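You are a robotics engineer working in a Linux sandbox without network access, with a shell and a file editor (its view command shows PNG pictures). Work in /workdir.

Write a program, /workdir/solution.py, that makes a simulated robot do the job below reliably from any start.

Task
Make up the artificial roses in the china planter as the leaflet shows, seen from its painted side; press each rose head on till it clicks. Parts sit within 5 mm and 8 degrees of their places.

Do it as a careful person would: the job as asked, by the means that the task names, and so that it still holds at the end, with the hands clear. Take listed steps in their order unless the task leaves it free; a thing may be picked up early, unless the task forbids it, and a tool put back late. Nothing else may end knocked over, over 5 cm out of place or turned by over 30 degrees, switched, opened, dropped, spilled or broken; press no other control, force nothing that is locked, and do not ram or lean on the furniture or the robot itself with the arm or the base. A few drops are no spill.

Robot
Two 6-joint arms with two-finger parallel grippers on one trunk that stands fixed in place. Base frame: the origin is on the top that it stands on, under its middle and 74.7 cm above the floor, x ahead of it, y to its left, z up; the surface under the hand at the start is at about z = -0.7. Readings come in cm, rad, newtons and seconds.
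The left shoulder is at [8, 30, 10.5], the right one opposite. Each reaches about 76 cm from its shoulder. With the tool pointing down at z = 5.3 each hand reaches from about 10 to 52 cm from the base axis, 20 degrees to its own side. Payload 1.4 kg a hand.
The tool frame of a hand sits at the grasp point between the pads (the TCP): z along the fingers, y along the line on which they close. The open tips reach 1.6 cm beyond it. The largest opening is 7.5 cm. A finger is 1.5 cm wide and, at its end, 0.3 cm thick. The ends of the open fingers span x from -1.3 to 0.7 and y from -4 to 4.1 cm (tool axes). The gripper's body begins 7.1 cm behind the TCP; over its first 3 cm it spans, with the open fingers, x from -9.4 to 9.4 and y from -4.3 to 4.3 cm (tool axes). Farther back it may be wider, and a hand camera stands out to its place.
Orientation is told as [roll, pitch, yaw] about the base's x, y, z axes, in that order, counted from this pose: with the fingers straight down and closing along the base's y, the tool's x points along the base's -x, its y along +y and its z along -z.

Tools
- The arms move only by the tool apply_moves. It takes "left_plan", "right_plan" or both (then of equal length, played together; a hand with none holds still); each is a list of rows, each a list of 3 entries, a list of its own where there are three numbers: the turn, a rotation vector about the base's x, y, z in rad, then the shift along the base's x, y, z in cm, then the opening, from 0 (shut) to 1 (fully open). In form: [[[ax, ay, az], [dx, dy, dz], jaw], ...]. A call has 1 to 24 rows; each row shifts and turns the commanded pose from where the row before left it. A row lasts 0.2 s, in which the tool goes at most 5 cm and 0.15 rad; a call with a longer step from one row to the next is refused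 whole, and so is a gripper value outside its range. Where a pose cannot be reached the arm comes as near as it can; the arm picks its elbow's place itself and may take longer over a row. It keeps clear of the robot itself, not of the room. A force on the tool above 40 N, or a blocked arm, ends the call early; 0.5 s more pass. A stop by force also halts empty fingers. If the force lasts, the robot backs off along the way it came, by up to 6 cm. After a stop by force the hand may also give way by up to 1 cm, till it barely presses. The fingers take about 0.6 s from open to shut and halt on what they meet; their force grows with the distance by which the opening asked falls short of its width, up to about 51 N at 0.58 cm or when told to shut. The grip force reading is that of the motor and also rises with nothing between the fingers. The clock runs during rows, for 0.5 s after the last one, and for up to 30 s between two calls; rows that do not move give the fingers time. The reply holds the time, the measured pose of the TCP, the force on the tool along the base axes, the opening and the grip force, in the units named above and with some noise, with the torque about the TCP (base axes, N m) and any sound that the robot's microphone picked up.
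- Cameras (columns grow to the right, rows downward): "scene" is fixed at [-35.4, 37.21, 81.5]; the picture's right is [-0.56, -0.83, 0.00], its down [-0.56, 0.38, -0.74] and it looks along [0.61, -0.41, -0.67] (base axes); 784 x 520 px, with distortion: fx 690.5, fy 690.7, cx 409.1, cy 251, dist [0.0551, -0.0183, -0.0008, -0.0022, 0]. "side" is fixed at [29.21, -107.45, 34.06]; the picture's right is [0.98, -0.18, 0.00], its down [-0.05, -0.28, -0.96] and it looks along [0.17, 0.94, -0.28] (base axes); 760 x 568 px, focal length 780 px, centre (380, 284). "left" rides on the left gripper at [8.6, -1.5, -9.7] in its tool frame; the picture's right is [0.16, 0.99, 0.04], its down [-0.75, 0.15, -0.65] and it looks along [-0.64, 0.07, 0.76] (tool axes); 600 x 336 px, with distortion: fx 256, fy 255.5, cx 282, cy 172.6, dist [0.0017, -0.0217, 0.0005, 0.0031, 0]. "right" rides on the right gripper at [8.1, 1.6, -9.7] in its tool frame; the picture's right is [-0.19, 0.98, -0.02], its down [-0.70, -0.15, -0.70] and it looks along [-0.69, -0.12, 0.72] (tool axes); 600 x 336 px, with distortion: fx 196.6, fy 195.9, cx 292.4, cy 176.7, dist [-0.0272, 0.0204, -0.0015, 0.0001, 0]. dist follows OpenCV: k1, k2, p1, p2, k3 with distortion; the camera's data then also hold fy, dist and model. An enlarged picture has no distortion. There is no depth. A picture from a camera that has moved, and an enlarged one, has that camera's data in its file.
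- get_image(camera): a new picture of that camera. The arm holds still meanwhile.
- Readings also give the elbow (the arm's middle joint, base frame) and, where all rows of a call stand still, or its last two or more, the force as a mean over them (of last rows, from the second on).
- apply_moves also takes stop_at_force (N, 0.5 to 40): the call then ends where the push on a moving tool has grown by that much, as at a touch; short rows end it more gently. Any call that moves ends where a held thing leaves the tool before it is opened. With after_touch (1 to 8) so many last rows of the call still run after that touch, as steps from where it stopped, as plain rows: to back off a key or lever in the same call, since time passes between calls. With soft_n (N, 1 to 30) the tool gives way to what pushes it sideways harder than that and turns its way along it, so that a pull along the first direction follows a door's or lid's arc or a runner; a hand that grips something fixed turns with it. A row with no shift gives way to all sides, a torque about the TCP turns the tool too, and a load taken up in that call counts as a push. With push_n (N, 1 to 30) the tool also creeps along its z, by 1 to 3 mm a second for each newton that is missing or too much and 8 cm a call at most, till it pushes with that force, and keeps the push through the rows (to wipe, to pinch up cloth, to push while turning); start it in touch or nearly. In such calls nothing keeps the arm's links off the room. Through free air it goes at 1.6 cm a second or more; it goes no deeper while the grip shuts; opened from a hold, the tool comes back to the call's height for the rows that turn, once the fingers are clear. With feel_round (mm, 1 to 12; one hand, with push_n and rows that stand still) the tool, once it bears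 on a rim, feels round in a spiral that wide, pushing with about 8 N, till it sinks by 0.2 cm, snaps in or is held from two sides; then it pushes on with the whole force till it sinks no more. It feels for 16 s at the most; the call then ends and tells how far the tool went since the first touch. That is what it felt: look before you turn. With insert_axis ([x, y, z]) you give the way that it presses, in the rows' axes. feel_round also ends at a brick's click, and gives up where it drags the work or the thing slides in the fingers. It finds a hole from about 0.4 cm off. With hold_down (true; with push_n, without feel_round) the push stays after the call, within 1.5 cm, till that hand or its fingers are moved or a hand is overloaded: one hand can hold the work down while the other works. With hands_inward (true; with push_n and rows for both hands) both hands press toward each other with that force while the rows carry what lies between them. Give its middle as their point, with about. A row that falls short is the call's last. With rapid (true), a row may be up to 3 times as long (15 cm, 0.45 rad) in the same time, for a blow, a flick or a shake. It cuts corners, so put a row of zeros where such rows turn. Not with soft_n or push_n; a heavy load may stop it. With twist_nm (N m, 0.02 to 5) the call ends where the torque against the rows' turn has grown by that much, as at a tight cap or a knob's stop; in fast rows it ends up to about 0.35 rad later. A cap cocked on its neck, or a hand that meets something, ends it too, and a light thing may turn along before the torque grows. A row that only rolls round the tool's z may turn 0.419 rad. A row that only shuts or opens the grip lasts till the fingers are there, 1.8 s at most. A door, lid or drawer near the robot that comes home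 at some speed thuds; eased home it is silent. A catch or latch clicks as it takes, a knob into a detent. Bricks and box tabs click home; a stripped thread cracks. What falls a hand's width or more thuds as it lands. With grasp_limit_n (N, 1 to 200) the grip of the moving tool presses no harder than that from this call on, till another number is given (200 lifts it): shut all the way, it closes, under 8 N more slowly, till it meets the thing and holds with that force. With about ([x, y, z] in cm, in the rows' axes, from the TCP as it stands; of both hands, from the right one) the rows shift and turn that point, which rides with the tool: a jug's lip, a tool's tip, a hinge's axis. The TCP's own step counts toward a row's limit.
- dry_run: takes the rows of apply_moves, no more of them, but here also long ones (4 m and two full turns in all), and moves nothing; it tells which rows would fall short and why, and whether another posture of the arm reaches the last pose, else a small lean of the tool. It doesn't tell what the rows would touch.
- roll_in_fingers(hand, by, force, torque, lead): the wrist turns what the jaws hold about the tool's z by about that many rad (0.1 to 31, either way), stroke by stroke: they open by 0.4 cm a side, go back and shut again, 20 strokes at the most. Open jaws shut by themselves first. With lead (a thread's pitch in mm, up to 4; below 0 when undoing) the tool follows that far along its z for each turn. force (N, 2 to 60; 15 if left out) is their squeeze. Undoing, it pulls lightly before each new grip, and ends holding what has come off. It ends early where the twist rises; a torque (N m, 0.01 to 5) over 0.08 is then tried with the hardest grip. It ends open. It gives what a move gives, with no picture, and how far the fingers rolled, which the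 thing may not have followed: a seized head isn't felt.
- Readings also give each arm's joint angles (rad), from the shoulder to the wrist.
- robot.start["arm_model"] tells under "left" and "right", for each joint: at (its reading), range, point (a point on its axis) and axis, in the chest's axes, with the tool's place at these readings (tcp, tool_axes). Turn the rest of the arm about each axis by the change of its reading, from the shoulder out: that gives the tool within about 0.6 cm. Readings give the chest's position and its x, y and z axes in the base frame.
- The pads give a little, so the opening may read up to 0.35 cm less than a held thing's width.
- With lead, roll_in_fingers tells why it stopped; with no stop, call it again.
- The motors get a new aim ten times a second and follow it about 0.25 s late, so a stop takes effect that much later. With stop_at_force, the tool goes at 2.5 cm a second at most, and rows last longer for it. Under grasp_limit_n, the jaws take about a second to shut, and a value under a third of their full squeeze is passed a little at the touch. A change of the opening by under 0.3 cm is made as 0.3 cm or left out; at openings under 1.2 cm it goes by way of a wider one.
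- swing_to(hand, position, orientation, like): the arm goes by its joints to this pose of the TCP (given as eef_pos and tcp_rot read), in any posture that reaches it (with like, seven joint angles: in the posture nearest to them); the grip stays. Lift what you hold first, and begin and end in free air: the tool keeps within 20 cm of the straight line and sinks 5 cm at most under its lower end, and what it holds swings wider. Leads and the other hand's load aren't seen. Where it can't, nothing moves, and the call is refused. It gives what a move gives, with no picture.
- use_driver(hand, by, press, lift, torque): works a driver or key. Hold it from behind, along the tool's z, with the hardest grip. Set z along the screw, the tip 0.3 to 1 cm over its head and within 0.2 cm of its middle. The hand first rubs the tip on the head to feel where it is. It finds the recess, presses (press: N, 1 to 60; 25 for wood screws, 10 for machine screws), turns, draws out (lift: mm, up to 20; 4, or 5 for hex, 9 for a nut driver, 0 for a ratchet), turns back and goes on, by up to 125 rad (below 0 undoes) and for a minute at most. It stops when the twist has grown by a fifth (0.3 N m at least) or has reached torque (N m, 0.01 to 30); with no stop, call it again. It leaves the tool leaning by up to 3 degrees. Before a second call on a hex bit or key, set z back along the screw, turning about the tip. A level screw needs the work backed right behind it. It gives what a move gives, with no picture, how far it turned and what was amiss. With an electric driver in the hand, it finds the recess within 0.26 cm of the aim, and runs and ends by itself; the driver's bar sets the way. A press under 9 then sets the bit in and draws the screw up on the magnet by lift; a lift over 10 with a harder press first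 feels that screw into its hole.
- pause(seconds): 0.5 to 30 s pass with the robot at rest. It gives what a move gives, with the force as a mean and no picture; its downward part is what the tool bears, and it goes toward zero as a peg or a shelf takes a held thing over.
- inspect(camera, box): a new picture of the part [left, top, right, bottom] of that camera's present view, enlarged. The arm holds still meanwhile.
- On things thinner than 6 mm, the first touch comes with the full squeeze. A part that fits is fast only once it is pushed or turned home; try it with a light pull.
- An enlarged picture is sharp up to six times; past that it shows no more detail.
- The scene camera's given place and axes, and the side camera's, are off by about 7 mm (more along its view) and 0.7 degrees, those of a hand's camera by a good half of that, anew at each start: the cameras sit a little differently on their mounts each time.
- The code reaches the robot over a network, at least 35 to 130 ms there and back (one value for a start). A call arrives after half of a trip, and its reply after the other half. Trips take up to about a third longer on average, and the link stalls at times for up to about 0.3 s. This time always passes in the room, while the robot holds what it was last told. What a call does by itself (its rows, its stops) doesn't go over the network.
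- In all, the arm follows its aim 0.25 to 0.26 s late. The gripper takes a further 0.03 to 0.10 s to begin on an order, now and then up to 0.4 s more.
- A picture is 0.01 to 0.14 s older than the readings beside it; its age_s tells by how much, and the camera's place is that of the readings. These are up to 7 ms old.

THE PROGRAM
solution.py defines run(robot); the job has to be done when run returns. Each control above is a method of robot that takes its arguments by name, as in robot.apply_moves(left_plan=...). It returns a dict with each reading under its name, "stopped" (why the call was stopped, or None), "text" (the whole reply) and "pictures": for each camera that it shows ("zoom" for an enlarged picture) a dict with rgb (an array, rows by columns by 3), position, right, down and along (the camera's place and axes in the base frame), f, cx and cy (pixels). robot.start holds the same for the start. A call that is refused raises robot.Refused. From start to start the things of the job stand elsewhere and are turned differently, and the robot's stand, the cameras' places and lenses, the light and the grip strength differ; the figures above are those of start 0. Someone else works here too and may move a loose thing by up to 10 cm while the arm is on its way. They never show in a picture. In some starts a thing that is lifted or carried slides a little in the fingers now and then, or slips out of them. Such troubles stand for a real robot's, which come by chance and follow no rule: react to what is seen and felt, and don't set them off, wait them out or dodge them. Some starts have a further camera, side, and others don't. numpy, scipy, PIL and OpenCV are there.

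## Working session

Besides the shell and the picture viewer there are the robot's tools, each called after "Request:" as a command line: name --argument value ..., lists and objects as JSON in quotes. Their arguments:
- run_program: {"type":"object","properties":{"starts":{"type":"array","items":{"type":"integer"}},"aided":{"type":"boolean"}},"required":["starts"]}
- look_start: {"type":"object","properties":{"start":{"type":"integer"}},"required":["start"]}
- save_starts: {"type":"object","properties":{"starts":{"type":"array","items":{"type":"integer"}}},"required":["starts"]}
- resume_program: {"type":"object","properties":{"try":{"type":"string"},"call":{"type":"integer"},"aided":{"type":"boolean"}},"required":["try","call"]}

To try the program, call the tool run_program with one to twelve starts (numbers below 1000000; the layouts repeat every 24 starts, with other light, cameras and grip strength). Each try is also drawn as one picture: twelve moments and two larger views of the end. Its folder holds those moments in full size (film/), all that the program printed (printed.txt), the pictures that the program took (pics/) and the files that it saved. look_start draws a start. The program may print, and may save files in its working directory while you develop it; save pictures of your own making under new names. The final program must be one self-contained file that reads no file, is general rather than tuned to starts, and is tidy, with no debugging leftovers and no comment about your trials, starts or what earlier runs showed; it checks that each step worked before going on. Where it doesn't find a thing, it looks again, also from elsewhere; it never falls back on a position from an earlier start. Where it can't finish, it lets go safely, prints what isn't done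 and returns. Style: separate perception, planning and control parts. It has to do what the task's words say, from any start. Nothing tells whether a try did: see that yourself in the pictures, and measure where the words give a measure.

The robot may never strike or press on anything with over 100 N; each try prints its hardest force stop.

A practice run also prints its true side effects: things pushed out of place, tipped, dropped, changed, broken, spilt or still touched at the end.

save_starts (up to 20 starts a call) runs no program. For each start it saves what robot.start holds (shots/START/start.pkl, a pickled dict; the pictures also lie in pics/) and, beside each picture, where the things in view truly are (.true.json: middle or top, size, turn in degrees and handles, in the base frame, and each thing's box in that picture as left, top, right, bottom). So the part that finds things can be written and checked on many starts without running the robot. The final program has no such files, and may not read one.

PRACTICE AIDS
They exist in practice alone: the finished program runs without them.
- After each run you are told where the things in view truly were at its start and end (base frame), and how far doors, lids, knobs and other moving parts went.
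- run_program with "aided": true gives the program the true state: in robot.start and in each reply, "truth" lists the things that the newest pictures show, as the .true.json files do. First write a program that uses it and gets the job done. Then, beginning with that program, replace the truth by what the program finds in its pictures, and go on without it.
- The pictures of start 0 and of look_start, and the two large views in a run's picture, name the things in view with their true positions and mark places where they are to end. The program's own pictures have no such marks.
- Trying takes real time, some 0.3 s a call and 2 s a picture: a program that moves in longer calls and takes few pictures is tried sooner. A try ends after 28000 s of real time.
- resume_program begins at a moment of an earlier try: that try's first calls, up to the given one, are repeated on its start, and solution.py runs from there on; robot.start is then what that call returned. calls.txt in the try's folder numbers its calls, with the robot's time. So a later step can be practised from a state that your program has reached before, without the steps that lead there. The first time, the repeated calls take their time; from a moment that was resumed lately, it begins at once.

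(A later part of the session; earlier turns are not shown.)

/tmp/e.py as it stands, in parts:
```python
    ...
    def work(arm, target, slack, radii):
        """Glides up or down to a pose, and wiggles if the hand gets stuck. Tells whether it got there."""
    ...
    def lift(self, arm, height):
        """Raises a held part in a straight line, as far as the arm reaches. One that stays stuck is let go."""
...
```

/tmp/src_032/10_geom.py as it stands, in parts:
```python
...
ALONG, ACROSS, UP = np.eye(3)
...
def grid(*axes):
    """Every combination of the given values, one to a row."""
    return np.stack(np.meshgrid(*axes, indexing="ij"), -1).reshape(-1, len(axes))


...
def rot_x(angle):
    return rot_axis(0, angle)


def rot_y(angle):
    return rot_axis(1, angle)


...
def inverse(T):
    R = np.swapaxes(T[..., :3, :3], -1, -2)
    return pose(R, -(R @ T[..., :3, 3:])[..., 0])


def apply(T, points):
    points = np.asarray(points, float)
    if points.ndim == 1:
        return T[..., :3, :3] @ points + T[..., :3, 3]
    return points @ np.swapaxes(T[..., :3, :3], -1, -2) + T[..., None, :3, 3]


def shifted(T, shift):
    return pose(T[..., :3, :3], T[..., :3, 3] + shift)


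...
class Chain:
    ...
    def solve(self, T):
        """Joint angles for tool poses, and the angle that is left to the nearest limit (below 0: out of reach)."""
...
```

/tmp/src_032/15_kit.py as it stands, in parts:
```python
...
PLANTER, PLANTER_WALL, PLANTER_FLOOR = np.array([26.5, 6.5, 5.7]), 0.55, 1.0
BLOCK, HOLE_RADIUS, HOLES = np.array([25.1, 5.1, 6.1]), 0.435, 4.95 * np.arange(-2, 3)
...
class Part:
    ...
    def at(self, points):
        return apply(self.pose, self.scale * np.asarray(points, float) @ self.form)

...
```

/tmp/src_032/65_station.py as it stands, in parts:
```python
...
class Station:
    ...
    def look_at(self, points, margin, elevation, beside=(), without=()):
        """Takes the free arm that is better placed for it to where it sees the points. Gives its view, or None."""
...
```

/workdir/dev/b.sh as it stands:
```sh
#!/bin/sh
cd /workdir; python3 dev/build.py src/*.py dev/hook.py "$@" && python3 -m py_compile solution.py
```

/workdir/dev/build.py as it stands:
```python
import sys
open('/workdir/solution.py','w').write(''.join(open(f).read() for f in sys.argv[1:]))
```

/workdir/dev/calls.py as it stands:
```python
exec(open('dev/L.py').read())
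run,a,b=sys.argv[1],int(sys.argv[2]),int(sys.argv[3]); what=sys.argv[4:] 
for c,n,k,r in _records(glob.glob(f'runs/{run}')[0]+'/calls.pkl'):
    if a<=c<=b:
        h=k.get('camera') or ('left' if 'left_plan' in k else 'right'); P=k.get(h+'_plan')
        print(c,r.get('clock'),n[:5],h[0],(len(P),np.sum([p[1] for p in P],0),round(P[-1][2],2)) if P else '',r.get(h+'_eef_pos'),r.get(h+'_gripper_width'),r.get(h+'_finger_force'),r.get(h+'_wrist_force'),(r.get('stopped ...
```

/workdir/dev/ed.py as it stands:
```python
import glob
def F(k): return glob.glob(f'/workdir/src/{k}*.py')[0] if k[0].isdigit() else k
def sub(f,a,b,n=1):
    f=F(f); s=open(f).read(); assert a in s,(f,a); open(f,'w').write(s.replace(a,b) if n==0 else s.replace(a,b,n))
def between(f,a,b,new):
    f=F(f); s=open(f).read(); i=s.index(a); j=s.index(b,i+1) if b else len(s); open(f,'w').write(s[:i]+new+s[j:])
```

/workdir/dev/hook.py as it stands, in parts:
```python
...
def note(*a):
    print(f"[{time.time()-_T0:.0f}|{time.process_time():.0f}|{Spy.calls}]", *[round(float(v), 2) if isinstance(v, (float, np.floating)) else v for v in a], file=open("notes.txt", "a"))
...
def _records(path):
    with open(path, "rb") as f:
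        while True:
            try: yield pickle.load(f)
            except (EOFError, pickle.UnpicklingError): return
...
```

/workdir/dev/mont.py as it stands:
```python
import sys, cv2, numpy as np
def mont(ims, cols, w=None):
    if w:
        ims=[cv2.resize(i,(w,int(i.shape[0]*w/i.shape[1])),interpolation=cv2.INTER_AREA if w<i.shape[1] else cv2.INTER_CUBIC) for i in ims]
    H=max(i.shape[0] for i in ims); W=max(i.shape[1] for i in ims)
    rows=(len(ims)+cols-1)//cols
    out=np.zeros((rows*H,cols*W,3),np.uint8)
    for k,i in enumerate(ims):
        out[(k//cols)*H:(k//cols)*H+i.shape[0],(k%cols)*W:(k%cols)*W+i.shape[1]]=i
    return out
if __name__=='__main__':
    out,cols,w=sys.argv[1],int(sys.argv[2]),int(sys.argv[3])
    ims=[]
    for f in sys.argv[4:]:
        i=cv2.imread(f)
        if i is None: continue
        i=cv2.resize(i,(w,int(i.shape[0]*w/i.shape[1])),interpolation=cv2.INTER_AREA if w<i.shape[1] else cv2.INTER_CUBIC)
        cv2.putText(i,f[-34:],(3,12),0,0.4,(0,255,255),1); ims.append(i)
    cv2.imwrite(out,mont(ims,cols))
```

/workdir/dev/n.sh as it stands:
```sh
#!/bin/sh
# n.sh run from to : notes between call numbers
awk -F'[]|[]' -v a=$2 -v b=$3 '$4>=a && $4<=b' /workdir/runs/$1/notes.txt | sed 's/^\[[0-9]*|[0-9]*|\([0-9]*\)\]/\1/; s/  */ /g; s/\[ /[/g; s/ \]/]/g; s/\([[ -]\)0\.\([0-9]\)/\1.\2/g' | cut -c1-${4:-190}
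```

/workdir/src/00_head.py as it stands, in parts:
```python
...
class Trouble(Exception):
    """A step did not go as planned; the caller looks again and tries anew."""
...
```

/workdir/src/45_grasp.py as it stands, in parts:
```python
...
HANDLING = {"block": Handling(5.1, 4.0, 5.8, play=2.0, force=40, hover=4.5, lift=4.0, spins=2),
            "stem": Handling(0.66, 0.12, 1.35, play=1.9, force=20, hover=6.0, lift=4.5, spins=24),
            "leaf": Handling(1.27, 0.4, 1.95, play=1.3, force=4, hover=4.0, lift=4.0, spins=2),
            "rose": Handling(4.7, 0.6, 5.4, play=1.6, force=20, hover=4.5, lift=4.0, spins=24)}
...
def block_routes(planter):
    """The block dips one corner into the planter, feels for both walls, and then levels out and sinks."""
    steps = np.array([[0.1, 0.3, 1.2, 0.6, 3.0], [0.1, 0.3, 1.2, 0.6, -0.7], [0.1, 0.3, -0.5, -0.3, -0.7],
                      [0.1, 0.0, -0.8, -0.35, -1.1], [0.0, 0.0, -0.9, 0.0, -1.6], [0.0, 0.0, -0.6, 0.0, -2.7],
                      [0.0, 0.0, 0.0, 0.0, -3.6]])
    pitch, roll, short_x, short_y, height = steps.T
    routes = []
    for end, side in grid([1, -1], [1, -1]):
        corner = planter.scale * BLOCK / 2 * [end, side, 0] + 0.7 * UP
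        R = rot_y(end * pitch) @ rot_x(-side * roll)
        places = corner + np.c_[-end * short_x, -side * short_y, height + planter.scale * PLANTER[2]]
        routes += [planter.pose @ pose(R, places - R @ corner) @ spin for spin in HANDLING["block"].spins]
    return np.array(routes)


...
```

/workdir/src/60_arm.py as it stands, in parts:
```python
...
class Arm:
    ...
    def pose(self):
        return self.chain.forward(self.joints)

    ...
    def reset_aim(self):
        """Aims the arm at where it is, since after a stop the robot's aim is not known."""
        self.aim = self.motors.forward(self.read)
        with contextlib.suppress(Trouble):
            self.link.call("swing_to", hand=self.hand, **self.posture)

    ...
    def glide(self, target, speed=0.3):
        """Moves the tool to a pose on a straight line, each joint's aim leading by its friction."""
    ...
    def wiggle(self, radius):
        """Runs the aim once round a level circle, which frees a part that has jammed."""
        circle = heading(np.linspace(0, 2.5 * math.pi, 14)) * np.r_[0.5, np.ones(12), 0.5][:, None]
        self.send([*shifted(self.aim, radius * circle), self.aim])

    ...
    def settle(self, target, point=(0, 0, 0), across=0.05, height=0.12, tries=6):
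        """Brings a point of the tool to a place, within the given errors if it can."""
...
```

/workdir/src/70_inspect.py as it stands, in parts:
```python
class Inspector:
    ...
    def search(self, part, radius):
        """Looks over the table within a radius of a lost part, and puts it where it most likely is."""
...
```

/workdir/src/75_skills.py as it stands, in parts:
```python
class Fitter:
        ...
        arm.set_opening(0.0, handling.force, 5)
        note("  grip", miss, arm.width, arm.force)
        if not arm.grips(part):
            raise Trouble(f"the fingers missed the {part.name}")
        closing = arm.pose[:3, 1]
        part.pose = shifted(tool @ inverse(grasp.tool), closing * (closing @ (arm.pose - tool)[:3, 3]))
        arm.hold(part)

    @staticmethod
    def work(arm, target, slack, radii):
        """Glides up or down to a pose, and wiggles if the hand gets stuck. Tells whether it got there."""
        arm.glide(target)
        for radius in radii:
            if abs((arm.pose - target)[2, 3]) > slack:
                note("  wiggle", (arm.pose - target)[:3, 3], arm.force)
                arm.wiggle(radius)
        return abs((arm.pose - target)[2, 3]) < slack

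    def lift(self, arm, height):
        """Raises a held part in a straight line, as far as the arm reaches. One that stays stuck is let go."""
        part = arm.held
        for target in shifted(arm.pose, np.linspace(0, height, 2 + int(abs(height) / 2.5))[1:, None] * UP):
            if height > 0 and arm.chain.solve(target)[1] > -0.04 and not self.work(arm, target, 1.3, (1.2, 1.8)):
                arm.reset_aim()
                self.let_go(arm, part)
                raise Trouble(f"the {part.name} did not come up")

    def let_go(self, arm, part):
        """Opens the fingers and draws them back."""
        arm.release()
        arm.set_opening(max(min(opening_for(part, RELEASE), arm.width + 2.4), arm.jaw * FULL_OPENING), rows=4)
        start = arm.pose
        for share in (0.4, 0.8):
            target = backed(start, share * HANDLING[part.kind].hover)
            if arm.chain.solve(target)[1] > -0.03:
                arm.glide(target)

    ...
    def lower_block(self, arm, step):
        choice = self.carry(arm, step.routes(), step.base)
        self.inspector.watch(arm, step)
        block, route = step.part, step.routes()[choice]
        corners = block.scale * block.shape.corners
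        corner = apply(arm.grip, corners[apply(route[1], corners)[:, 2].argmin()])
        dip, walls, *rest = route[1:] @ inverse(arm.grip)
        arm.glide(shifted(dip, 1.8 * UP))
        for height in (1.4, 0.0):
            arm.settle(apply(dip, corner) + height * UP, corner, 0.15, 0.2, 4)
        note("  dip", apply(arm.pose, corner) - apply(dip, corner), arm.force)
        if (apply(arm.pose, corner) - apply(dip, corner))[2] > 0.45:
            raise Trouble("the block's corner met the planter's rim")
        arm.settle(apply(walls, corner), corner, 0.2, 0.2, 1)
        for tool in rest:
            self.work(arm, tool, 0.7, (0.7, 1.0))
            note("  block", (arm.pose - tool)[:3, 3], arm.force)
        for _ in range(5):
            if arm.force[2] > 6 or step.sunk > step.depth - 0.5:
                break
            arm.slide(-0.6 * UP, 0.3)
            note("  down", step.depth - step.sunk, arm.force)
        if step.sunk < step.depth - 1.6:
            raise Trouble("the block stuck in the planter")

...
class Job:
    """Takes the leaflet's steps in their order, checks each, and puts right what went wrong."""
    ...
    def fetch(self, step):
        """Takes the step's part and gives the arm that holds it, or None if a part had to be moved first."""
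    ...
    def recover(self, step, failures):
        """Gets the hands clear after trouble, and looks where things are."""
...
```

```bash
cd /workdir && python3 dev/calls.py 036_start134 22 31 block planter | cut -c1-260; python3 dev/calls.py 036_start134 73 80 block planter | cut -c1-260; python3 - <<'E'
exec(open('dev/L.py').read())
for c,n,k,r in _records('runs/036_start134/calls.pkl'):
    if c==28: print([t for t in r['truth'] if 'block' in t['name'] or 'planter' in t['name']])
E
grep -h "block \[\|  down\|stuck in" runs/033*/notes.txt runs/032*/notes.txt | grep -v "place\|guesses" | awk '{print}' | cut -c1-90 | head -5
```

```text
22 360.3 apply l (3, array([-0.3 ,  0.27, -1.42]), 0.0) [27.71, 20.26, 11.19] 4.8 35.0 [0.7, -0.6, -1.0]   [([28.5, 19.4, 2.1], -96.0, 0), ([28.2, 20.6, 8.6], 84.0, 17), ([54.8, 28.0, 12.5], -83.0, 0)]
23 361.2 apply l (2, array([ 0.66, -0.29,  0.31]), 0.0) [28.04, 20.12, 11.28] 4.8 35.5 [-0.9, 1.4, -0.8]   [([28.5, 19.4, 2.1], -96.0, 0), ([28.5, 20.4, 8.7], 84.0, 17), ([54.8, 28.0, 12.5], -83.0, 0)]
24 362.6 apply l (4, array([-1.79, -1.43,  0.31]), 0.0) [26.92, 18.69, 11.44] 4.8 35.3 [1.3, 0.5, -1.1]   [([28.5, 19.4, 2.1], -96.0, 0), ([27.5, 19.1, 8.9], 85.0, 18), ([54.8, 28.0, 12.5], -83.0, 0)]
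25 365.4 apply l (11, array([ 1.36, -0.41, -1.54]), 0.0) [28.43, 18.58, 10.4] 4.8 35.1 [0.2, 1.6, -1.3]   [([28.5, 19.4, 2.1], -96.0, 0), ([28.3, 19.1, 7.8], 84.0, 7), ([54.8, 28.0, 12.5], -83.0, 0)]
26 367.4 apply l (7, array([ 0.39,  0.36, -1.74]), 0.0) [28.6, 18.81, 9.21] 4.8 35.6 [1.3, -1.4, 2.9]   [([28.5, 19.4, 2.1], -96.0, 0), ([28.5, 19.2, 6.7], 84.0, 7), ([54.8, 28.0, 12.5], -83.0, 0)]
27 368.9 apply l (5, array([-0.04,  0.32, -1.51]), 0.0) [28.62, 18.87, 8.04] 4.8 34.8 [-1.8, 1.1, 3.0]   [([28.5, 19.4, 2.1], -96.0, 0), ([28.5, 19.4, 5.6], 84.0, 12), ([54.8, 28.0, 12.5], -83.0, 0)]
28 370.5 apply l (5, array([ 0.05,  0.63, -0.9 ]), 0.0) [28.66, 18.97, 7.88] 4.8 35.3 [-0.2, -2.3, 13.0]   [([28.5, 19.4, 2.1], -96.0, 0), ([28.5, 19.5, 5.5], 84.0, 11), ([54.8, 28.0, 12.5], -83.0, 0)]
29 374.1 apply l (15, array([-0.,  0.,  0.]), 0.0) [28.68, 18.95, 7.84] 4.8 34.5 [-1.6, -1.0, 12.4]   [([28.5, 19.4, 2.1], -96.0, 0), ([28.5, 19.5, 5.5], 84.0, 11), ([54.8, 28.0, 12.5], -83.0, 0)]
30 377.6 apply l (15, array([ 0., -0.,  0.]), 0.0) [28.7, 18.94, 7.81] 4.8 34.8 [-1.9, 1.3, 10.5]   [([28.5, 19.4, 2.1], -96.0, 0), ([28.6, 19.5, 5.5], 84.0, 11), ([54.8, 28.0, 12.5], -83.0, 0)]
31 378.4 swing r  [51.02, -8.89, 19.75] 0.0 45.1 [-1.2, 0.3, -0.8]   [([28.5, 19.4, 2.1], -96.0, 0), ([28.6, 19.5, 5.5], 84.0, 11), ([54.8, 28.0, 12.5], -83.0, 0)]
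73 453.4 apply l (3, array([ 0.16,  0.15, -1.71]), 0.0) [28.01, 20.16, 11.19] 4.8 35.6 [1.3, -1.2, 0.8]   [([28.5, 19.4, 2.1], -96.0, 0), ([28.5, 20.4, 8.7], 84.0, 17), ([54.8, 28.0, 12.5], -83.0, 0)]
74 454.8 apply l (4, array([-1.18, -1.87,  0.1 ]), 0.0) [26.98, 18.72, 11.27] 4.8 35.7 [0.2, 2.9, -0.6]   [([28.5, 19.4, 2.1], -96.0, 0), ([27.5, 19.1, 8.8], 84.0, 18), ([54.8, 28.0, 12.5], -83.0, 0)]
75 457.6 apply l (11, array([ 1.21, -0.35, -1.01]), 0.0) [28.42, 18.64, 10.29] 4.8 35.4 [-0.8, 2.6, -1.1]   [([28.5, 19.4, 2.1], -96.0, 0), ([28.3, 19.1, 7.8], 84.0, 7), ([54.8, 28.0, 12.5], -83.0, 0)]
76 459.6 apply l (7, array([ 0.39,  0.34, -1.73]), 0.0) [28.53, 18.93, 8.77] 4.8 35.6 [0.4, -0.5, 0.1]   [([28.5, 19.4, 2.1], -96.0, 0), ([28.4, 19.2, 6.3], 84.0, 5), ([54.8, 28.0, 12.5], -83.0, 0)]
77 461.1 apply l (5, array([-0.04,  0.32, -1.5 ]), 0.0) [28.61, 19.02, 7.77] 4.8 34.9 [0.1, 1.7, 1.1]   [([28.5, 19.4, 2.1], -96.0, 0), ([28.4, 19.3, 5.3], 84.0, 4), ([54.8, 28.0, 12.5], -83.0, 0)]
78 462.7 apply l (5, array([ 0.06,  0.59, -0.77]), 0.0) [28.65, 19.23, 6.59] 4.8 35.2 [-0.1, -1.1, 0.7]   [([28.5, 19.4, 2.1], -96.0, 0), ([28.5, 19.4, 4.1], 84.0, 3), ([54.8, 28.0, 12.5], -83.0, 0)]
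79 463.6 apply l (2, array([ 0. ,  0. , -0.6]), 0.0) [28.65, 19.22, 6.56] 4.8 34.9 [-0.7, -0.7, 7.2]   [([28.5, 19.4, 2.1], -96.0, 0), ([28.5, 19.4, 4.1], 84.0, 3), ([54.8, 28.0, 12.5], -83.0, 0)]
80 466.0 apply l (4, array([0., 0., 0.]), 0.82) [28.35, 19.23, 6.64] 6.08 0.1 [-1.0, 0.9, 1.4]   [([28.5, 19.4, 2.1], -96.0, 0), ([28.5, 19.4, 3.3], 84.0, 0), ([54.8, 28.0, 12.5], -83.0, 0)]
[{'name': 'china planter', 'centre': [28.5, 19.4, 2.1], 'size': [24.9, 6.1, 5.4], 'yaw': -96.0, 'tilt': 0, 'foot_top_z': [-0.6, 4.8]}, {'name': 'stem block', 'centre': [28.5, 19.5, 5.5], 'size': [23.6, 4.8, 5.8], 'yaw': 84.0, 'tilt': 11, 'foot_top_z': [0.4, 10.6]}, {'name': 'rose planter leaflet', 'centre': [54.8, 28.0, 12.5], 'size': [41.4, 19.0, 26.1], 'yaw': -83.0, 'tilt': 0, 'foot_top_z': [-0.6, 25.6]}]
[142|12|101] block [0.91, 0.74, 0.73] [1.76, 1.52, 1.48]
[402|44|217]   block [0.14 0.47 0.02] [-1.2  0.5 -0.7]
[406|44|218]   block [-0.06  0.4   0.07] [-0.4  2.2 -0.3]
[409|44|219]   block [ 0.05  0.06 -0.07] [ 0.3  1.2 -0.4]
[411|44|220]   block [ 0.07 -0.    0.  ] [0.2 0.6 0.6]
```

```bash
cd /workdir && python3 - <<'E'
import glob,re
for f in sorted(glob.glob('runs/03[0-3]*/notes.txt')):
    rows=[]
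    for l in open(f):
        if '  dip ' in l: rows.append([])
        m=re.search(r'\]   block \[(.*?)\] \[(.*?)\]',l)
        if m and rows: rows[-1].append('%5.2f/%4.1f'%(float(m[1].split()[2]),float(m[2].split()[2])))
        if 'stuck in the planter' in l or 'met the planter' in l: rows[-1].append('STUCK')
    for r in rows: print(f[5:18],*r)
E
```

```text
030_start10/n  0.30/-0.1  0.28/-1.7 -0.46/-0.5  0.09/ 0.2
030_start19/n  0.01/-0.1  0.83/ 0.9 -0.01/ 0.1 -0.05/ 0.0
030_start2/no  0.22/-1.5  0.21/-1.4  0.18/ 0.3  0.26/ 0.7
030_start22/n  0.26/-1.8  0.17/-0.4 -0.07/-1.1 -0.07/-0.1
030_start3/no -0.01/-1.9 -0.03/ 0.2 -0.07/-0.8  0.00/-0.5
030_start4/no -0.01/-0.9  0.03/-1.5 -0.08/-0.4 -0.03/ 0.4
030_start6/no  0.09/-1.5  0.20/-1.4  0.20/ 0.7  0.13/ 0.6
030_start7/no  0.08/-1.4  0.11/-0.8 -0.01/-0.8  0.02/ 0.6
030_start8/no -0.09/ 0.0  0.07/ 3.4  0.74/ 3.3  0.50/ 1.5
030_start9/no  0.30/-1.1  0.43/-0.7  0.15/ 0.0 -0.07/-1.2
032_start100/  0.02/-1.2  0.03/-1.3 -0.05/ 0.1 -0.19/ 0.6
032_start101/ -0.03/-0.6 -0.01/ 1.3  0.04/ 0.8 -0.08/-0.3
032_start103/  0.15/-0.1  0.19/-1.8  0.14/ 0.2 -0.22/-1.0
032_start104/ -0.09/-1.1 -0.73/ 0.2 -0.62/-0.6 -0.14/ 1.9
032_start107/ -0.01/-1.7  0.00/-2.1  0.04/ 0.1  0.06/ 0.6
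032_start108/  0.48/-0.1  1.34/ 0.2  1.09/ 1.5  1.49/ 5.4 STUCK
032_start108/  0.01/-1.2  0.81/ 1.7  1.06/ 1.7  1.88/ 5.2 STUCK
032_start108/  0.43/-1.1  0.99/-0.8  0.46/-0.8  0.14/ 0.7
032_start109/ -0.17/-0.4  0.07/-0.9  0.09/-0.7 -0.11/-0.7
032_start117/  0.05/-2.3 -0.00/-2.1  0.03/ 0.3 -0.09/ 0.1
032_start119/  0.25/-1.5  0.33/-2.1  0.16/ 0.2  0.08/-1.2
032_start96/n  0.08/-2.0 -0.12/-0.2  0.01/-0.6  0.07/ 0.4
032_start97/n  0.38/-1.6  0.53/-0.8  0.30/ 0.4  0.18/ 0.3
032_start99/n -0.03/-1.6  0.01/ 0.0 -0.14/ 0.3  0.03/ 0.2
033_start120/  0.02/-0.7  0.07/-0.3 -0.07/-0.4  0.00/ 0.6
033_start121/  0.13/-1.5  0.18/-1.4  0.04/-0.4  0.03/-0.2
033_start127/  0.16/-1.8  0.19/-0.9  0.01/-0.5 -0.01/-0.1
033_start128/ -0.31/-0.7 -0.91/-0.7 -0.58/-0.6 -0.00/ 2.5
033_start132/  0.31/-2.2  0.60/-1.6  0.20/-0.3  0.16/-0.2
033_start134/  0.03/-1.2  0.98/ 7.0  0.22/ 7.9  1.07/11.8 STUCK
033_start134/  0.07/-1.5  0.92/ 5.2  0.29/ 2.3  1.12/11.9 STUCK
033_start134/  0.03/-1.0  0.44/ 3.9  0.39/ 2.5  1.13/12.5 STUCK
033_start134/  0.02/-1.2  1.08/ 8.5  0.20/ 4.4  1.05/11.1 STUCK
033_start134/  0.10/-1.3 -0.25/ 0.8 -0.18/-0.1  0.40/ 6.8
033_start135/  0.13/-2.3  0.41/ 0.1 -0.07/ 0.3  0.08/ 0.1
033_start136/ -0.02/-1.5  0.10/-1.8 -0.16/ 0.7 -0.06/ 0.8
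033_start137/  0.16/-0.9  0.31/-0.5  0.02/-0.3  0.01/ 0.8
033_start138/  0.22/-1.3  0.20/-1.7  0.08/-1.0 -0.01/ 0.2
033_start140/  0.01/-2.2  0.08/-1.3 -0.02/ 0.1 -0.01/ 0.2
033_start143/  0.31/-1.6  0.44/-0.7  0.12/-0.1  0.10/ 0.2
```

```bash
cd /workdir && cat > exp/blk.py <<'E'
RESUME = ("033_start134", 192, 1)
VARIANTS = {
 "A": [[0.1, 0.3, 1.2, 0.6, 3.0], [0.1, 0.3, 1.2, 0.6, -0.7], [0.1, 0.3, -0.5, -0.3, -0.7], [0.1, 0.0, -0.8, -0.35, -1.1], [0.0, 0.0, -0.9, 0.0, -1.6], [0.0, 0.0, -0.6, 0.0, -2.7], [0.0, 0.0, 0.0, 0.0, -3.6]],
 "B": [[0.1, 0.3, 1.2, 0.6, 3.0], [0.1, 0.3, 1.2, 0.6, -0.7], [0.1, 0.3, -0.5, -0.3, -0.7], [0.0, 0.3, -0.8, -0.3, -0.7], [0.0, 0.0, -0.3, -0.7, -1.0], [0.0, 0.0, 0.0, -0.3, -2.4], [0.0, 0.0, 0.0, 0.0, -3.6]],
 "C": [[0.1, 0.3, 1.2, 0.6, 3.0], [0.1, 0.3, 1.2, 0.6, -0.7], [0.1, 0.3, -0.5, -0.3, -0.7], [0.06, 0.0, -0.8, -0.35, -0.7], [-0.02, 0.0, -0.7, 0.0, -0.6], [0.0, 0.0, -0.3, 0.0, -2.2], [0.0, 0.0, 0.0, 0.0, -3.6]],
}
CUR = ["A"]
def block_routes(planter):
    pitch, roll, short_x, short_y, height = np.array(VARIANTS[CUR[0]]).T
    routes = []
    for end, side in grid([1, -1], [1, -1]):
        corner = planter.scale * BLOCK / 2 * [end, side, 0] + 0.7 * UP
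        R = rot_y(end * pitch) @ rot_x(-side * roll)
        places = corner + np.c_[-end * short_x, -side * short_y, height + planter.scale * PLANTER[2]]
        routes += [planter.pose @ pose(R, places - R @ corner) @ spin for spin in HANDLING["block"].spins]
    return np.array(routes)
def _assemble(job):
    step = job.steps[0]
    for v in "ABCABCABC":
        CUR[0] = v; note("VARIANT", v)
        arm = job.holder or job.fetch(step)
        try:
            job.fitter.lower_block(arm, step); note("OK")
            job.fitter.lift(arm, 3.5 + step.sunk)
        except Trouble as t:
            note("TROUBLE", t)
            for end in (-1, 1):
                job.station.look_at(step.base.at(grid([end * 12.5], [-3, 3], [4, 7])), 1.0, (0.3, 1.0), [], [step.part, step.base])
            job.busy_with = step.part; job.recover(step, 1)
Job.assemble = _assemble
E
dev/b.sh exp/blk.py
```

```text
(no output)
```

Request:
resume_program --try "033_start134" --call 192 --aided true

```text
start 134: the program ran to its end; ended at 901 s after 319 calls; force stops 0; side effects: none; picture: runs/037_start134/film.png
truly, at the start (base frame, cm): china planter middle [28.5, 19.4, 2.1], turned -96.0 degrees; stem block middle [13.4, -12.6, 2.3], turned 109.0 degrees; short flower stem middle [27.8, 50.0, 5.5], turned -81.0 degrees; medium flower stem middle [29.7, 38.4, 7.1], turned -81.0 degrees; leaf pair middle [38.2, 55.0, 0.3], turned -143.0 degrees; long flower stem middle [26.9, 53.8, 8.7], turned -81.0 degrees; leaf pair middle [17.2, 21.5, 0.3], turned -153.0 degrees; medium flower stem middle [28.4, 46.1, 7.1], turned -81.0 degrees; leaf pair middle [20.4, 44.6, 0.3], turned 101.0 degrees; short flower stem middle [29.1, 42.3, 5.5], turned -81.0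 degrees; yellow rose head middle [51.8, -4.0, 1.1], turned 75.0 degrees; blue rose head middle [38.2, -2.1, 1.1], turned 34.0 degrees; red rose head middle [43.2, -30.6, 1.1], turned 29.0 degrees; white rose head middle [49.8, -16.3, 1.1], turned 174.0 degrees; pink rose head middle [7.9, 8.8, 1.1], turned 71.0 degrees
truly, at the end (base frame, cm): china planter middle [28.5, 19.4, 2.1], turned -96.0 degrees; stem block middle [13.5, -13.0, 2.3], turned 123.0 degrees; short flower stem middle [27.8, 50.0, 5.5], turned -81.0 degrees; medium flower stem middle [29.7, 38.4, 7.1], turned -81.0 degrees; leaf pair middle [38.2, 55.0, 0.3], turned -143.0 degrees; long flower stem middle [26.9, 53.8, 8.7], turned -81.0 degrees; leaf pair middle [17.2, 21.5, 0.3], turned -153.0 degrees; medium flower stem middle [28.4, 46.1, 7.1], turned -81.0 degrees; leaf pair middle [20.4, 44.6, 0.3], turned 101.0 degrees; short flower stem middle [29.1, 42.3, 5.5], turned -81.0 degrees; yellow rose head middle [51.8, -4.0, 1.1], turned 75.0 degrees; blue rose head middle [38.2, -2.1, 1.1], turned 34.0 degrees; red rose head middle [43.2, -30.6, 1.1], turned 29.0 degrees; white rose head middle [49.8, -16.3, 1.1], turned 174.0 degrees; pink rose head middle [7.9, 8.8, 1.1], turned 71.0 degrees
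Not done: the block is not in its place
```

```bash
cd /workdir && cat > dev/blk.py <<'E'
import glob,re,sys
for f in sorted(glob.glob(f'runs/{sys.argv[1]}/notes.txt')):
    rows=[]; v=''
    for l in open(f):
        if 'VARIANT' in l: v=l.split()[-1]
        if '  dip ' in l: rows.append([v,l.split(']')[0].split('|')[-1]])
        m=re.search(r'\]   (block|wiggle) \[(.*?)\] \[(.*?)\]',l)
        if m and rows: rows[-1].append(m[1][0]+'%5.2f/%4.1f'%(float(m[2].split()[2]),float(m[3].split()[2])))
        if 'stuck in the planter' in l or 'met the planter' in l: rows[-1].append('STUCK '+l.split(']')[0].split('|')[-1])
    for r in rows: print(f[5:18],*r)
E
python3 dev/blk.py 037_start134; cat dev/show.py
```

```text
037_start134/ A 23 b 0.01/-1.2 w 0.99/ 6.6 b-0.19/-0.1 b 0.26/ 5.8 w 1.06/11.6 w 1.04/10.0 b 1.00/ 8.0 STUCK 31
037_start134/ B 78 b 0.06/ 1.0 b-0.06/-1.1 b-0.04/ 0.7 b-0.04/-0.7
037_start134/ C 98 b-0.05/-2.5 b 0.02/-0.9 b 0.06/-0.3 b-0.08/ 0.0
037_start134/ A 120 b 0.01/-1.0 b 0.01/ 0.9 b 0.00/ 0.7 b-0.12/-0.7
037_start134/ B 139 b 0.01/-0.9 b-0.06/-0.6 b-0.00/ 0.1 b 0.01/ 0.5
037_start134/ C 160 b-0.13/-2.2 b 0.70/ 6.2 w 1.72/13.3 w 1.20/ 8.1 b-0.02/ 0.3 w 1.24/14.3 w 1.22/15.0 b 1.16/14.3 STUCK 169
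037_start134/ A 218 b 0.04/-1.2 w 0.97/ 7.9 b 0.16/ 0.8 b 0.49/ 5.7 w 1.10/11.2 w 1.08/11.4 b 1.03/ 9.4 STUCK 226
037_start134/ B 277 b 0.13/ 0.6 b-0.04/-1.9 b-0.05/ 1.2 b 0.45/10.3
037_start134/ C 295 b 0.06/-0.6 w 0.81/ 8.8 b-0.18/-0.2 b-0.02/ 0.5 b 0.42/ 7.9
exec(open('dev/L.py').read())
def crop(v,P,r,size=330):
    c=v.project(P[None])[0]; k=size/(2*r*v.pixels_per_cm(P)); M=np.array([[k,0,size/2-k*c[0]],[0,k,size/2-k*c[1]]])
    w=View(dict(rgb=cv2.warpAffine(v.rgb,M,(size,size),flags=cv2.INTER_CUBIC),f=v.f*k,cx=k*v.centre[0]+M[0,2]+.5,cy=k*v.centre[1]+M[1,2]+.5),v.camera,v.hand,v.balls,v.wedges)
    w.rgb=np.uint8(255*(w.rgb/255.)**.7); return w
def show(run,calls,r=None,size=330):
    ims=[]
    for c,n,get in snaps(run):
        if c not in calls or n not in('fit','fit_joint'): continue
        a=get(); I=a[0]; n=='fit_joint' and a[1].hold(a[2].part); [getattr(I,n)(*a[1:]) for _ in range(int(os.environ.get('N',1)))]
        parts,views,P=([a[1]],a[2],a[1].middle) if n=='fit' else ([a[2].part,a[2].base],a[3],a[2].part.foot+.5*UP)
        for v in views:
            w=crop(v,P,r or (2.2 if n!='fit' else length(parts[0].extent()-P).max()+2.5),size); im=w.rgb.copy(); w.centre=w.centre+DRIFT.get(v.camera.tobytes(),0)*w.pixels_per_cm(P)
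            for p,col in zip(parts,((255,0,255),(255,255,0))):
                Q=p.at(p.shape.edges(p.local(w.eye))[0]); Q=Q[w.shows(Q,0,I.station.wedges())]
                for u in w.project(Q): cv2.circle(im,tuple(int(k) for k in np.round(u*8)),8,col,-1,cv2.LINE_AA,3)
                if p.kind=='rose': cv2.polylines(im,[cv2.convexHull(w.project(p.at(revolved(*PETALS))).astype(np.int32))],True,col,1)
            im=np.ascontiguousarray(im[::-1,::-1]) if w.camera[2,1]>0 else im
            cv2.putText(im,f'{c}{v.hand[0]}',(3,14),0,.5,(255,255,255),1); ims.append(im)
    return ims
if __name__=='__main__':
    ims=[]; r=float(os.environ.get('R',0)); size=int(os.environ.get('S',330))
    for arg in sys.argv[1:]:
        run,cs=arg.split(':'); ims+=show(run,[int(c) for c in cs.split(',')],r,size)
    save(ims,min(1320//size,len(ims)))
```

```bash
cd /workdir && python3 - <<'E'
exec(open('/workdir/dev/ed.py').read())
between('45','    """The block dips one corner','    pitch, roll, short_x','''    """The block dips a corner into the planter, feels for the end wall and levels out, then for the side wall."""
    steps = np.array([[0.1, 0.3, 1.2, 0.6, 3.0], [0.1, 0.3, 1.2, 0.6, -0.7], [0.1, 0.3, -0.5, 0.6, -0.9],
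                      [0.0, 0.3, -0.7, 0.6, -1.0], [0.0, 0.3, -0.2, -0.2, -1.0], [0.0, 0.0, 0.0, -0.6, -1.3],
                      [0.0, 0.0, 0.0, -0.3, -2.4], [0.0, 0.0, 0.0, 0.0, -3.6]])
''')
sub('75','''        dip, walls, *rest = route[1:] @ inverse(arm.grip)''','''        dip, *rest = route[1:] @ inverse(arm.grip)''')
sub('75','''        arm.settle(apply(walls, corner), corner, 0.2, 0.2, 1)
        for tool in rest:
            self.work(arm, tool, 0.7, (0.7, 1.0))
''','''        for before, tool in zip([dip, *rest], rest):
            if not np.allclose(before[:3, :3], tool[:3, :3]):
                arm.glide(tool)
            arm.settle(apply(tool, corner), corner, 0.5, 0.3, 1)
''')
E
grep -n "def between" -A6 dev/ed.py; sed -n '/def block_routes/,/return np.array(routes)/p' src/45_grasp.py
cat > exp/blk.py <<'E'
RESUME = ("033_start134", 192, 1)
def _assemble(job):
    step = job.steps[0]
    for v in "DDDDDD":
        note("VARIANT", v)
        arm = job.holder or job.fetch(step)
        try:
            job.fitter.lower_block(arm, step); note("OK")
            job.fitter.lift(arm, 3.5 + step.sunk)
        except Trouble as t:
            note("TROUBLE", t)
            job.busy_with = step.part; job.recover(step, 1)
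Job.assemble = _assemble
E
dev/b.sh exp/blk.py
```

```text
5:def between(f,a,b,new):
6-    f=F(f); s=open(f).read(); i=s.index(a); j=s.index(b,i+1) if b else len(s); open(f,'w').write(s[:i]+new+s[j:])
def block_routes(planter):
    """The block dips a corner into the planter, feels for the end wall and levels out, then for the side wall."""
    steps = np.array([[0.1, 0.3, 1.2, 0.6, 3.0], [0.1, 0.3, 1.2, 0.6, -0.7], [0.1, 0.3, -0.5, 0.6, -0.9],
                      [0.0, 0.3, -0.7, 0.6, -1.0], [0.0, 0.3, -0.2, -0.2, -1.0], [0.0, 0.0, 0.0, -0.6, -1.3],
                      [0.0, 0.0, 0.0, -0.3, -2.4], [0.0, 0.0, 0.0, 0.0, -3.6]])
    pitch, roll, short_x, short_y, height = steps.T
    routes = []
    for end, side in grid([1, -1], [1, -1]):
        corner = planter.scale * BLOCK / 2 * [end, side, 0] + 0.7 * UP
        R = rot_y(end * pitch) @ rot_x(-side * roll)
        places = corner + np.c_[-end * short_x, -side * short_y, height + planter.scale * PLANTER[2]]
        routes += [planter.pose @ pose(R, places - R @ corner) @ spin for spin in HANDLING["block"].spins]
    return np.array(routes)
```

```bash
cd /workdir && python3 - <<'E'
exec(open('/workdir/dev/ed.py').read())
sub('75','''        for before, tool in zip([dip, *rest], rest):
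            if not np.allclose(before[:3, :3], tool[:3, :3]):
                arm.glide(tool)
''','''        for tool in rest:
            arm.glide(tool)
''')
between('75','''    @staticmethod
    def work(''','''    def let_go(''','''    def lift(self, arm, height):
        """Raises a held part as far as the arm reaches. It is wiggled if it jams, and let go if that does not help."""
        part = arm.held
        for target in shifted(arm.pose, np.linspace(0, height, 2 + int(abs(height) / 2.5))[1:, None] * UP):
            if height > 0 and arm.chain.solve(target)[1] > -0.04:
                arm.glide(target)
                for radius in (1.2, 1.8):
                    if (target - arm.pose)[2, 3] > 1.3:
                        note("  wiggle", (arm.pose - target)[:3, 3], arm.force)
                        arm.wiggle(radius)
                if (target - arm.pose)[2, 3] > 1.3:
                    arm.reset_aim()
                    self.let_go(arm, part)
                    raise Trouble(f"the {part.name} did not come up")

''')
E
dev/b.sh exp/blk.py
```

```text
(no output)
```

Request:
resume_program --try "033_start134" --call 192 --aided true

```text
start 134: the program ran to its end; ended at 616 s after 166 calls; force stops 0; side effects: none; picture: runs/038_start134/film.png
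truly, at the start (base frame, cm): china planter middle [28.5, 19.4, 2.1], turned -96.0 degrees; stem block middle [13.4, -12.6, 2.3], turned 109.0 degrees; short flower stem middle [27.8, 50.0, 5.5], turned -81.0 degrees; medium flower stem middle [29.7, 38.4, 7.1], turned -81.0 degrees; leaf pair middle [38.2, 55.0, 0.3], turned -143.0 degrees; long flower stem middle [26.9, 53.8, 8.7], turned -81.0 degrees; leaf pair middle [17.2, 21.5, 0.3], turned -153.0 degrees; medium flower stem middle [28.4, 46.1, 7.1], turned -81.0 degrees; leaf pair middle [20.4, 44.6, 0.3], turned 101.0 degrees; short flower stem middle [29.1, 42.3, 5.5], turned -81.0 degrees; yellow rose head middle [51.8, -4.0, 1.1], turned 75.0 degrees; blue rose head middle [38.2, -2.1, 1.1], turned 34.0 degrees; red rose head middle [43.2, -30.6, 1.1], turned 29.0 degrees; white rose head middle [49.8, -16.3, 1.1], turned 174.0 degrees; pink rose head middle [7.9, 8.8, 1.1], turned 71.0 degrees
truly, at the end (base frame, cm): china planter middle [28.4, 19.4, 2.1], turned -96.0 degrees; stem block middle [12.0, -8.3, 2.3], turned -176.0 degrees; short flower stem middle [27.8, 50.0, 5.5], turned -81.0 degrees; medium flower stem middle [29.7, 38.4, 7.1], turned -81.0 degrees; leaf pair middle [38.2, 55.0, 0.3], turned -143.0 degrees; long flower stem middle [26.9, 53.8, 8.7], turned -81.0 degrees; leaf pair middle [17.2, 21.5, 0.3], turned -153.0 degrees; medium flower stem middle [28.4, 46.1, 7.1], turned -81.0 degrees; leaf pair middle [20.4, 44.6, 0.3], turned 101.0 degrees; short flower stem middle [29.1, 42.3, 5.5], turned -81.0 degrees; yellow rose head middle [51.8, -4.0, 1.1], turned 75.0 degrees; blue rose head middle [38.2, -2.1, 1.1], turned 34.0 degrees; red rose head middle [43.2, -30.6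, 1.1], turned 29.0 degrees; white rose head middle [49.8, -16.3, 1.1], turned 174.0 degrees; pink rose head middle [7.9, 8.8, 1.1], turned 71.0 degrees
Not done: the block is not in its place
```

```bash
cd /workdir && python3 dev/blk.py 038_start134; dev/n.sh 038_start134 15 40 150 | grep -v guesses
```

```text
038_start134/ D 23 b-0.07/-1.0 b-0.01/ 1.7 b 0.04/ 1.0 b-0.03/-1.2 b-0.01/-0.1 b-0.01/ 1.4
038_start134/ D 47 b-0.22/-2.0 b-0.06/-1.2 b 0.02/ 0.6 b-0.10/-1.8 b-0.02/ 0.1 b-0.03/ 4.1
038_start134/ D 69 b-0.20/-0.9 b-0.11/-0.4 b 0.04/ 0.5 b-0.11/-1.3 b-0.03/ 0.4 b-0.05/ 4.1
038_start134/ D 93 b 0.05/-2.2 b-0.06/-2.5 b 0.02/ 1.1 b-0.11/-1.6 b-0.16/-0.4 b-0.00/ 1.3
038_start134/ D 117 b-0.18/-2.2 b-0.16/ 1.3 b 0.03/ 0.5 b-0.12/-0.7 b-0.06/-0.1 b-0.01/ 4.0
038_start134/ D 138 b-0.18/-1.4 b-0.13/ 0.9 b 0.04/ 0.0 b-0.10/-1.2 b-0.05/ 0.2 b-0.07/ 1.6
17 joint 1 [.92 .9 .97 .92 .82 .79] [.79, .99] rel [.39 .67 4.54] tilt [-.3 -.06] [-0. 0.] twist -.01 sd [.05 .04 .03] slip [.06 .04 .03] cross .81
23 dip [-.07 .11 .03] [.9 -.9 .3]
25 block [.01 .26 -.07] [-.3 3.6 -1.]
27 block [-.19 .32 -.01] [-2.2 4.2 1.7]
28 block [.12 -.02 .04] [.8 -1.6 1.]
29 block [.32 -.18 -.03] [-.8 -.4 -1.2]
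30 block [.12 -.18 -.01] [-.5 -.1 -.1]
31 block [-.05 -.07 -.01] [-1.6 -1. 1.4]
32 down .8 [-.7 .1 6.5]
32 OK
35 VARIANT D
35 carry -.5 [-.5 -.02 2.08 1.06 .17 1.17]
```

```bash
cd /workdir && dev/n.sh 033_start140 218 245 150 | grep -v guesses; echo 'RESUME = ("033_start140", 222, 3)' > exp/r.py && dev/b.sh exp/r.py
```

```text
222 place block 1.45 [.95 .98] .91 [41.23 -19.89 .59] [-.01 0. 1.]
222 check block offset .26 high .12 twist -.0 True
222 take long stem -1.2 right tilt .88 [-.22 .22 14.32] [38.45 16.92 -.09] None
227 place long stem 1.93 [.91] .83 [38.45 16.66 .09] [-.04 -.01 1.]
227 confirm [.01 -.16 -.3]
234 grip [-.01 -.03 .11] .41 [-.8 -1.2 -.4]
236 carry -.33 [.36 -.25 2.16 .38 .19 .16]
237 !! apply_moves stopped in row 12 (right hand): the force on the tool passed its limit at 44 N (the readings are from after the stop); the commande
237 TROUBLE the right arm stopped short: stopped in row 12 (right hand): the force on the tool passed its limit at 44 N (the readings are from after t
239 carry -.32 [.36 -.25 2.16 .38 .19 .16]
245 joint 1 [.92 .92 .83 0. .95 .97] [.89, 1.0] rel [.56 -1.01 2.2] tilt [.03 .06] [-.01 -0.] twist .0 sd [.06 .08 .06] slip [.31 .01 -.1] cross .97
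```

Request:
resume_program --try "033_start140" --call 222 --aided true

```text
start 140: the program ran to its end; ended at 498 s after 94 calls; force stops 0; side effects: none; picture: runs/039_start140/film.png
truly, at the start (base frame, cm): china planter middle [41.4, -19.7, 2.0], turned 82.0 degrees; stem block middle [28.7, -23.6, 2.2], turned -81.0 degrees; short flower stem middle [39.4, 12.8, 5.6], turned -81.0 degrees; medium flower stem middle [41.5, 0.4, 7.2], turned -81.0 degrees; leaf pair middle [16.7, -9.4, 0.0], turned -172.0 degrees; long flower stem middle [38.4, 16.9, 8.9], turned -81.0 degrees; leaf pair middle [15.6, 12.4, 0.0], turned 92.0 degrees; medium flower stem middle [40.1, 8.7, 7.2], turned -81.0 degrees; leaf pair middle [33.4, 7.9, 0.0], turned -138.0 degrees; short flower stem middle [40.8, 4.5, 5.6], turned -81.0 degrees; blue rose head middle [54.2, -42.1, 0.8], turned 20.0 degrees; pink rose head middle [65.3, -53.6, 0.8], turned -19.0 degrees; white rose head middle [21.9, -39.0, 0.8], turned 116.0 degrees; yellow rose head middle [37.7, -42.4, 1.8], turned -156.0 degrees; red rose head middle [40.4, -59.5, 1.8], turned -169.0 degrees
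truly, at the end (base frame, cm): china planter middle [41.4, -19.7, 2.0], turned 82.0 degrees; stem block middle [41.5, -19.8, 3.2], turned -98.0 degrees; short flower stem middle [39.4, 12.8, 5.6], turned -81.0 degrees; medium flower stem middle [40.8, -24.7, 7.6], turned -127.0 degrees; leaf pair middle [16.7, -9.4, 0.0], turned -172.0 degrees; long flower stem middle [41.4, -19.8, 9.3], turned -127.0 degrees; leaf pair middle [15.6, 12.4, 0.0], turned 92.0 degrees; medium flower stem middle [40.1, 8.7, 7.2], turned -81.0 degrees; leaf pair middle [33.4, 7.9, 0.0], turned -138.0 degrees; short flower stem middle [40.8, 4.5, 5.6], turned -81.0 degrees; blue rose head middle [54.2, -42.1, 0.8], turned 20.0 degrees; pink rose head middle [65.3, -53.6, 0.8], turned -19.0 degrees; white rose head middle [21.9, -39.0, 0.8], turned 116.0 degrees; yellow rose head middle [37.7, -42.4, 1.8], turned -156.0 degrees; red rose head middle [40.4, -59.5, 1.8], turned -169.0 degrees
```

```bash
cd /workdir && dev/n.sh 039_start140 0 140 150 | grep -v guesses | head -60
```

```text
0 take long stem -1.2 right tilt .88 [-.22 .22 14.32] [38.45 16.92 -.09] None
5 place long stem 1.93 [.91] .85 [38.39 16.71 .12] [-.04 -.01 1.]
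5 confirm [-.02 -.09 -.31]
12 grip [.04 -.04 -.04] .95 [-1.8 -.8 -.1]
14 carry -.33 [.36 -.24 2.16 .38 .18 .16]
21 joint 1 [.92 .91 .9 0. .96 .97] [.89, 1.0] rel [.23 .64 2.91] tilt [-.03 0.] [-.01 -0.] twist .0 sd [.08 .06 .04] slip [-.36 -.01 -.03] cross .9
29 joint 0 [.94 .92 .97 .75] [.95, 1.0] rel [-.13 -.01 .49] tilt [0. 0.] [-.01 -0.] twist .0 sd [.08 .14 .09] slip [.04 .01 -.05] cross .91
31 enter [.04 .02] -.31
32 MISS -.04 .29 [.8 .6 1.9]
37 joint 0 [.93 .92 .97 .73] [.97, 1.0] rel [-.07 0. .48] tilt [.01 -0.] [-.01 -0.] twist .0 sd [.08 .14 .09] slip [.05 -.01 -.01] cross .91
40 enter [-.02 .03] -.32
41 enter [-.14 -.03] .43
43 sink 1.67 1.64 .05 [1.4 .9 .4]
44 sink 2.54 2.37 .12 [.6 1.2 .2]
45 sink 3.41 3.3 .05 [.4 .9 .9]
46 sink 4.27 4.2 .02 [0. 1.1 1.5]
47 sink 5.14 5.09 .05 [1.6 0. .4]
48 sink 6.01 5.98 .04 [.3 .4 .5]
50 joint 0 [.91 .87 .96 .88] [1.0, 1.0] rel [-.05 -.01 -5.96] tilt [.01 0.] [-.01 -0.] twist .0 sd [.05 .06 .22] slip [.03 -0. -.04] cross .91
55 place long stem 1.73 [.87 .87] .88 [41.36 -19.86 .38] [-.01 -0. 1.]
55 check long stem offset .05 high .05 twist .0 True
55 take medium stem -1.3 right tilt .49 [-.09 .16 13.21] [41.27 .24 .08] None
59 place medium stem 1.93 [.85] .91 [40.99 .3 .14] [-0. -.01 1.]
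59 confirm [.13 .2 -.14]
63 grip [.02 -.03 -.11] .42 [0. -.7 .4]
65 carry -.81 [.19 .01 1.84 .84 .15 .3]
71 joint 1 [.9 .9 .95 .94] [.94, 1.0] rel [.54 .29 2.39] tilt [-.01 -0.] [-.01 -0.] twist .0 sd [.08 .07 .05] slip [-.02 -.01 -.04] cross .78
76 joint 0 [.93 .92 .94 .93] [.85, 1.0] rel [-.05 -.05 .42] tilt [-.01 0.] [-.01 -.01] twist .0 sd [.05 .05 .05] slip [0. -0. .02] cross .79
77 enter [.01 -.01] -.25
78 enter [-.03 .06] .3
80 sink 1.43 1.46 .12 [1.7 .7 .7]
81 sink 2.35 2.43 .04 [1. .9 1.1]
82 sink 3.26 3.3 .07 [1.3 -.3 .5]
83 sink 4.18 4.11 .01 [1.1 .9 .9]
84 sink 5.09 5.05 .03 [1.7 .8 1.5]
85 sink 6.01 5.97 .03 [.8 .4 .5]
87 joint 0 [.9 .83 .92 .87] [.91, 1.0] rel [.09 -0. -6.17] tilt [-0. .01] [-.01 -.01] twist .0 sd [.05 .06 .05] slip [.12 -.03 .14] cross .79
92 place medium stem 1.65 [.82 .81] .85 [40.64 -24.72 .36] [-0. -.01 1.]
92 check medium stem offset .08 high -.08 twist .0 True
94 END 509 MB
```

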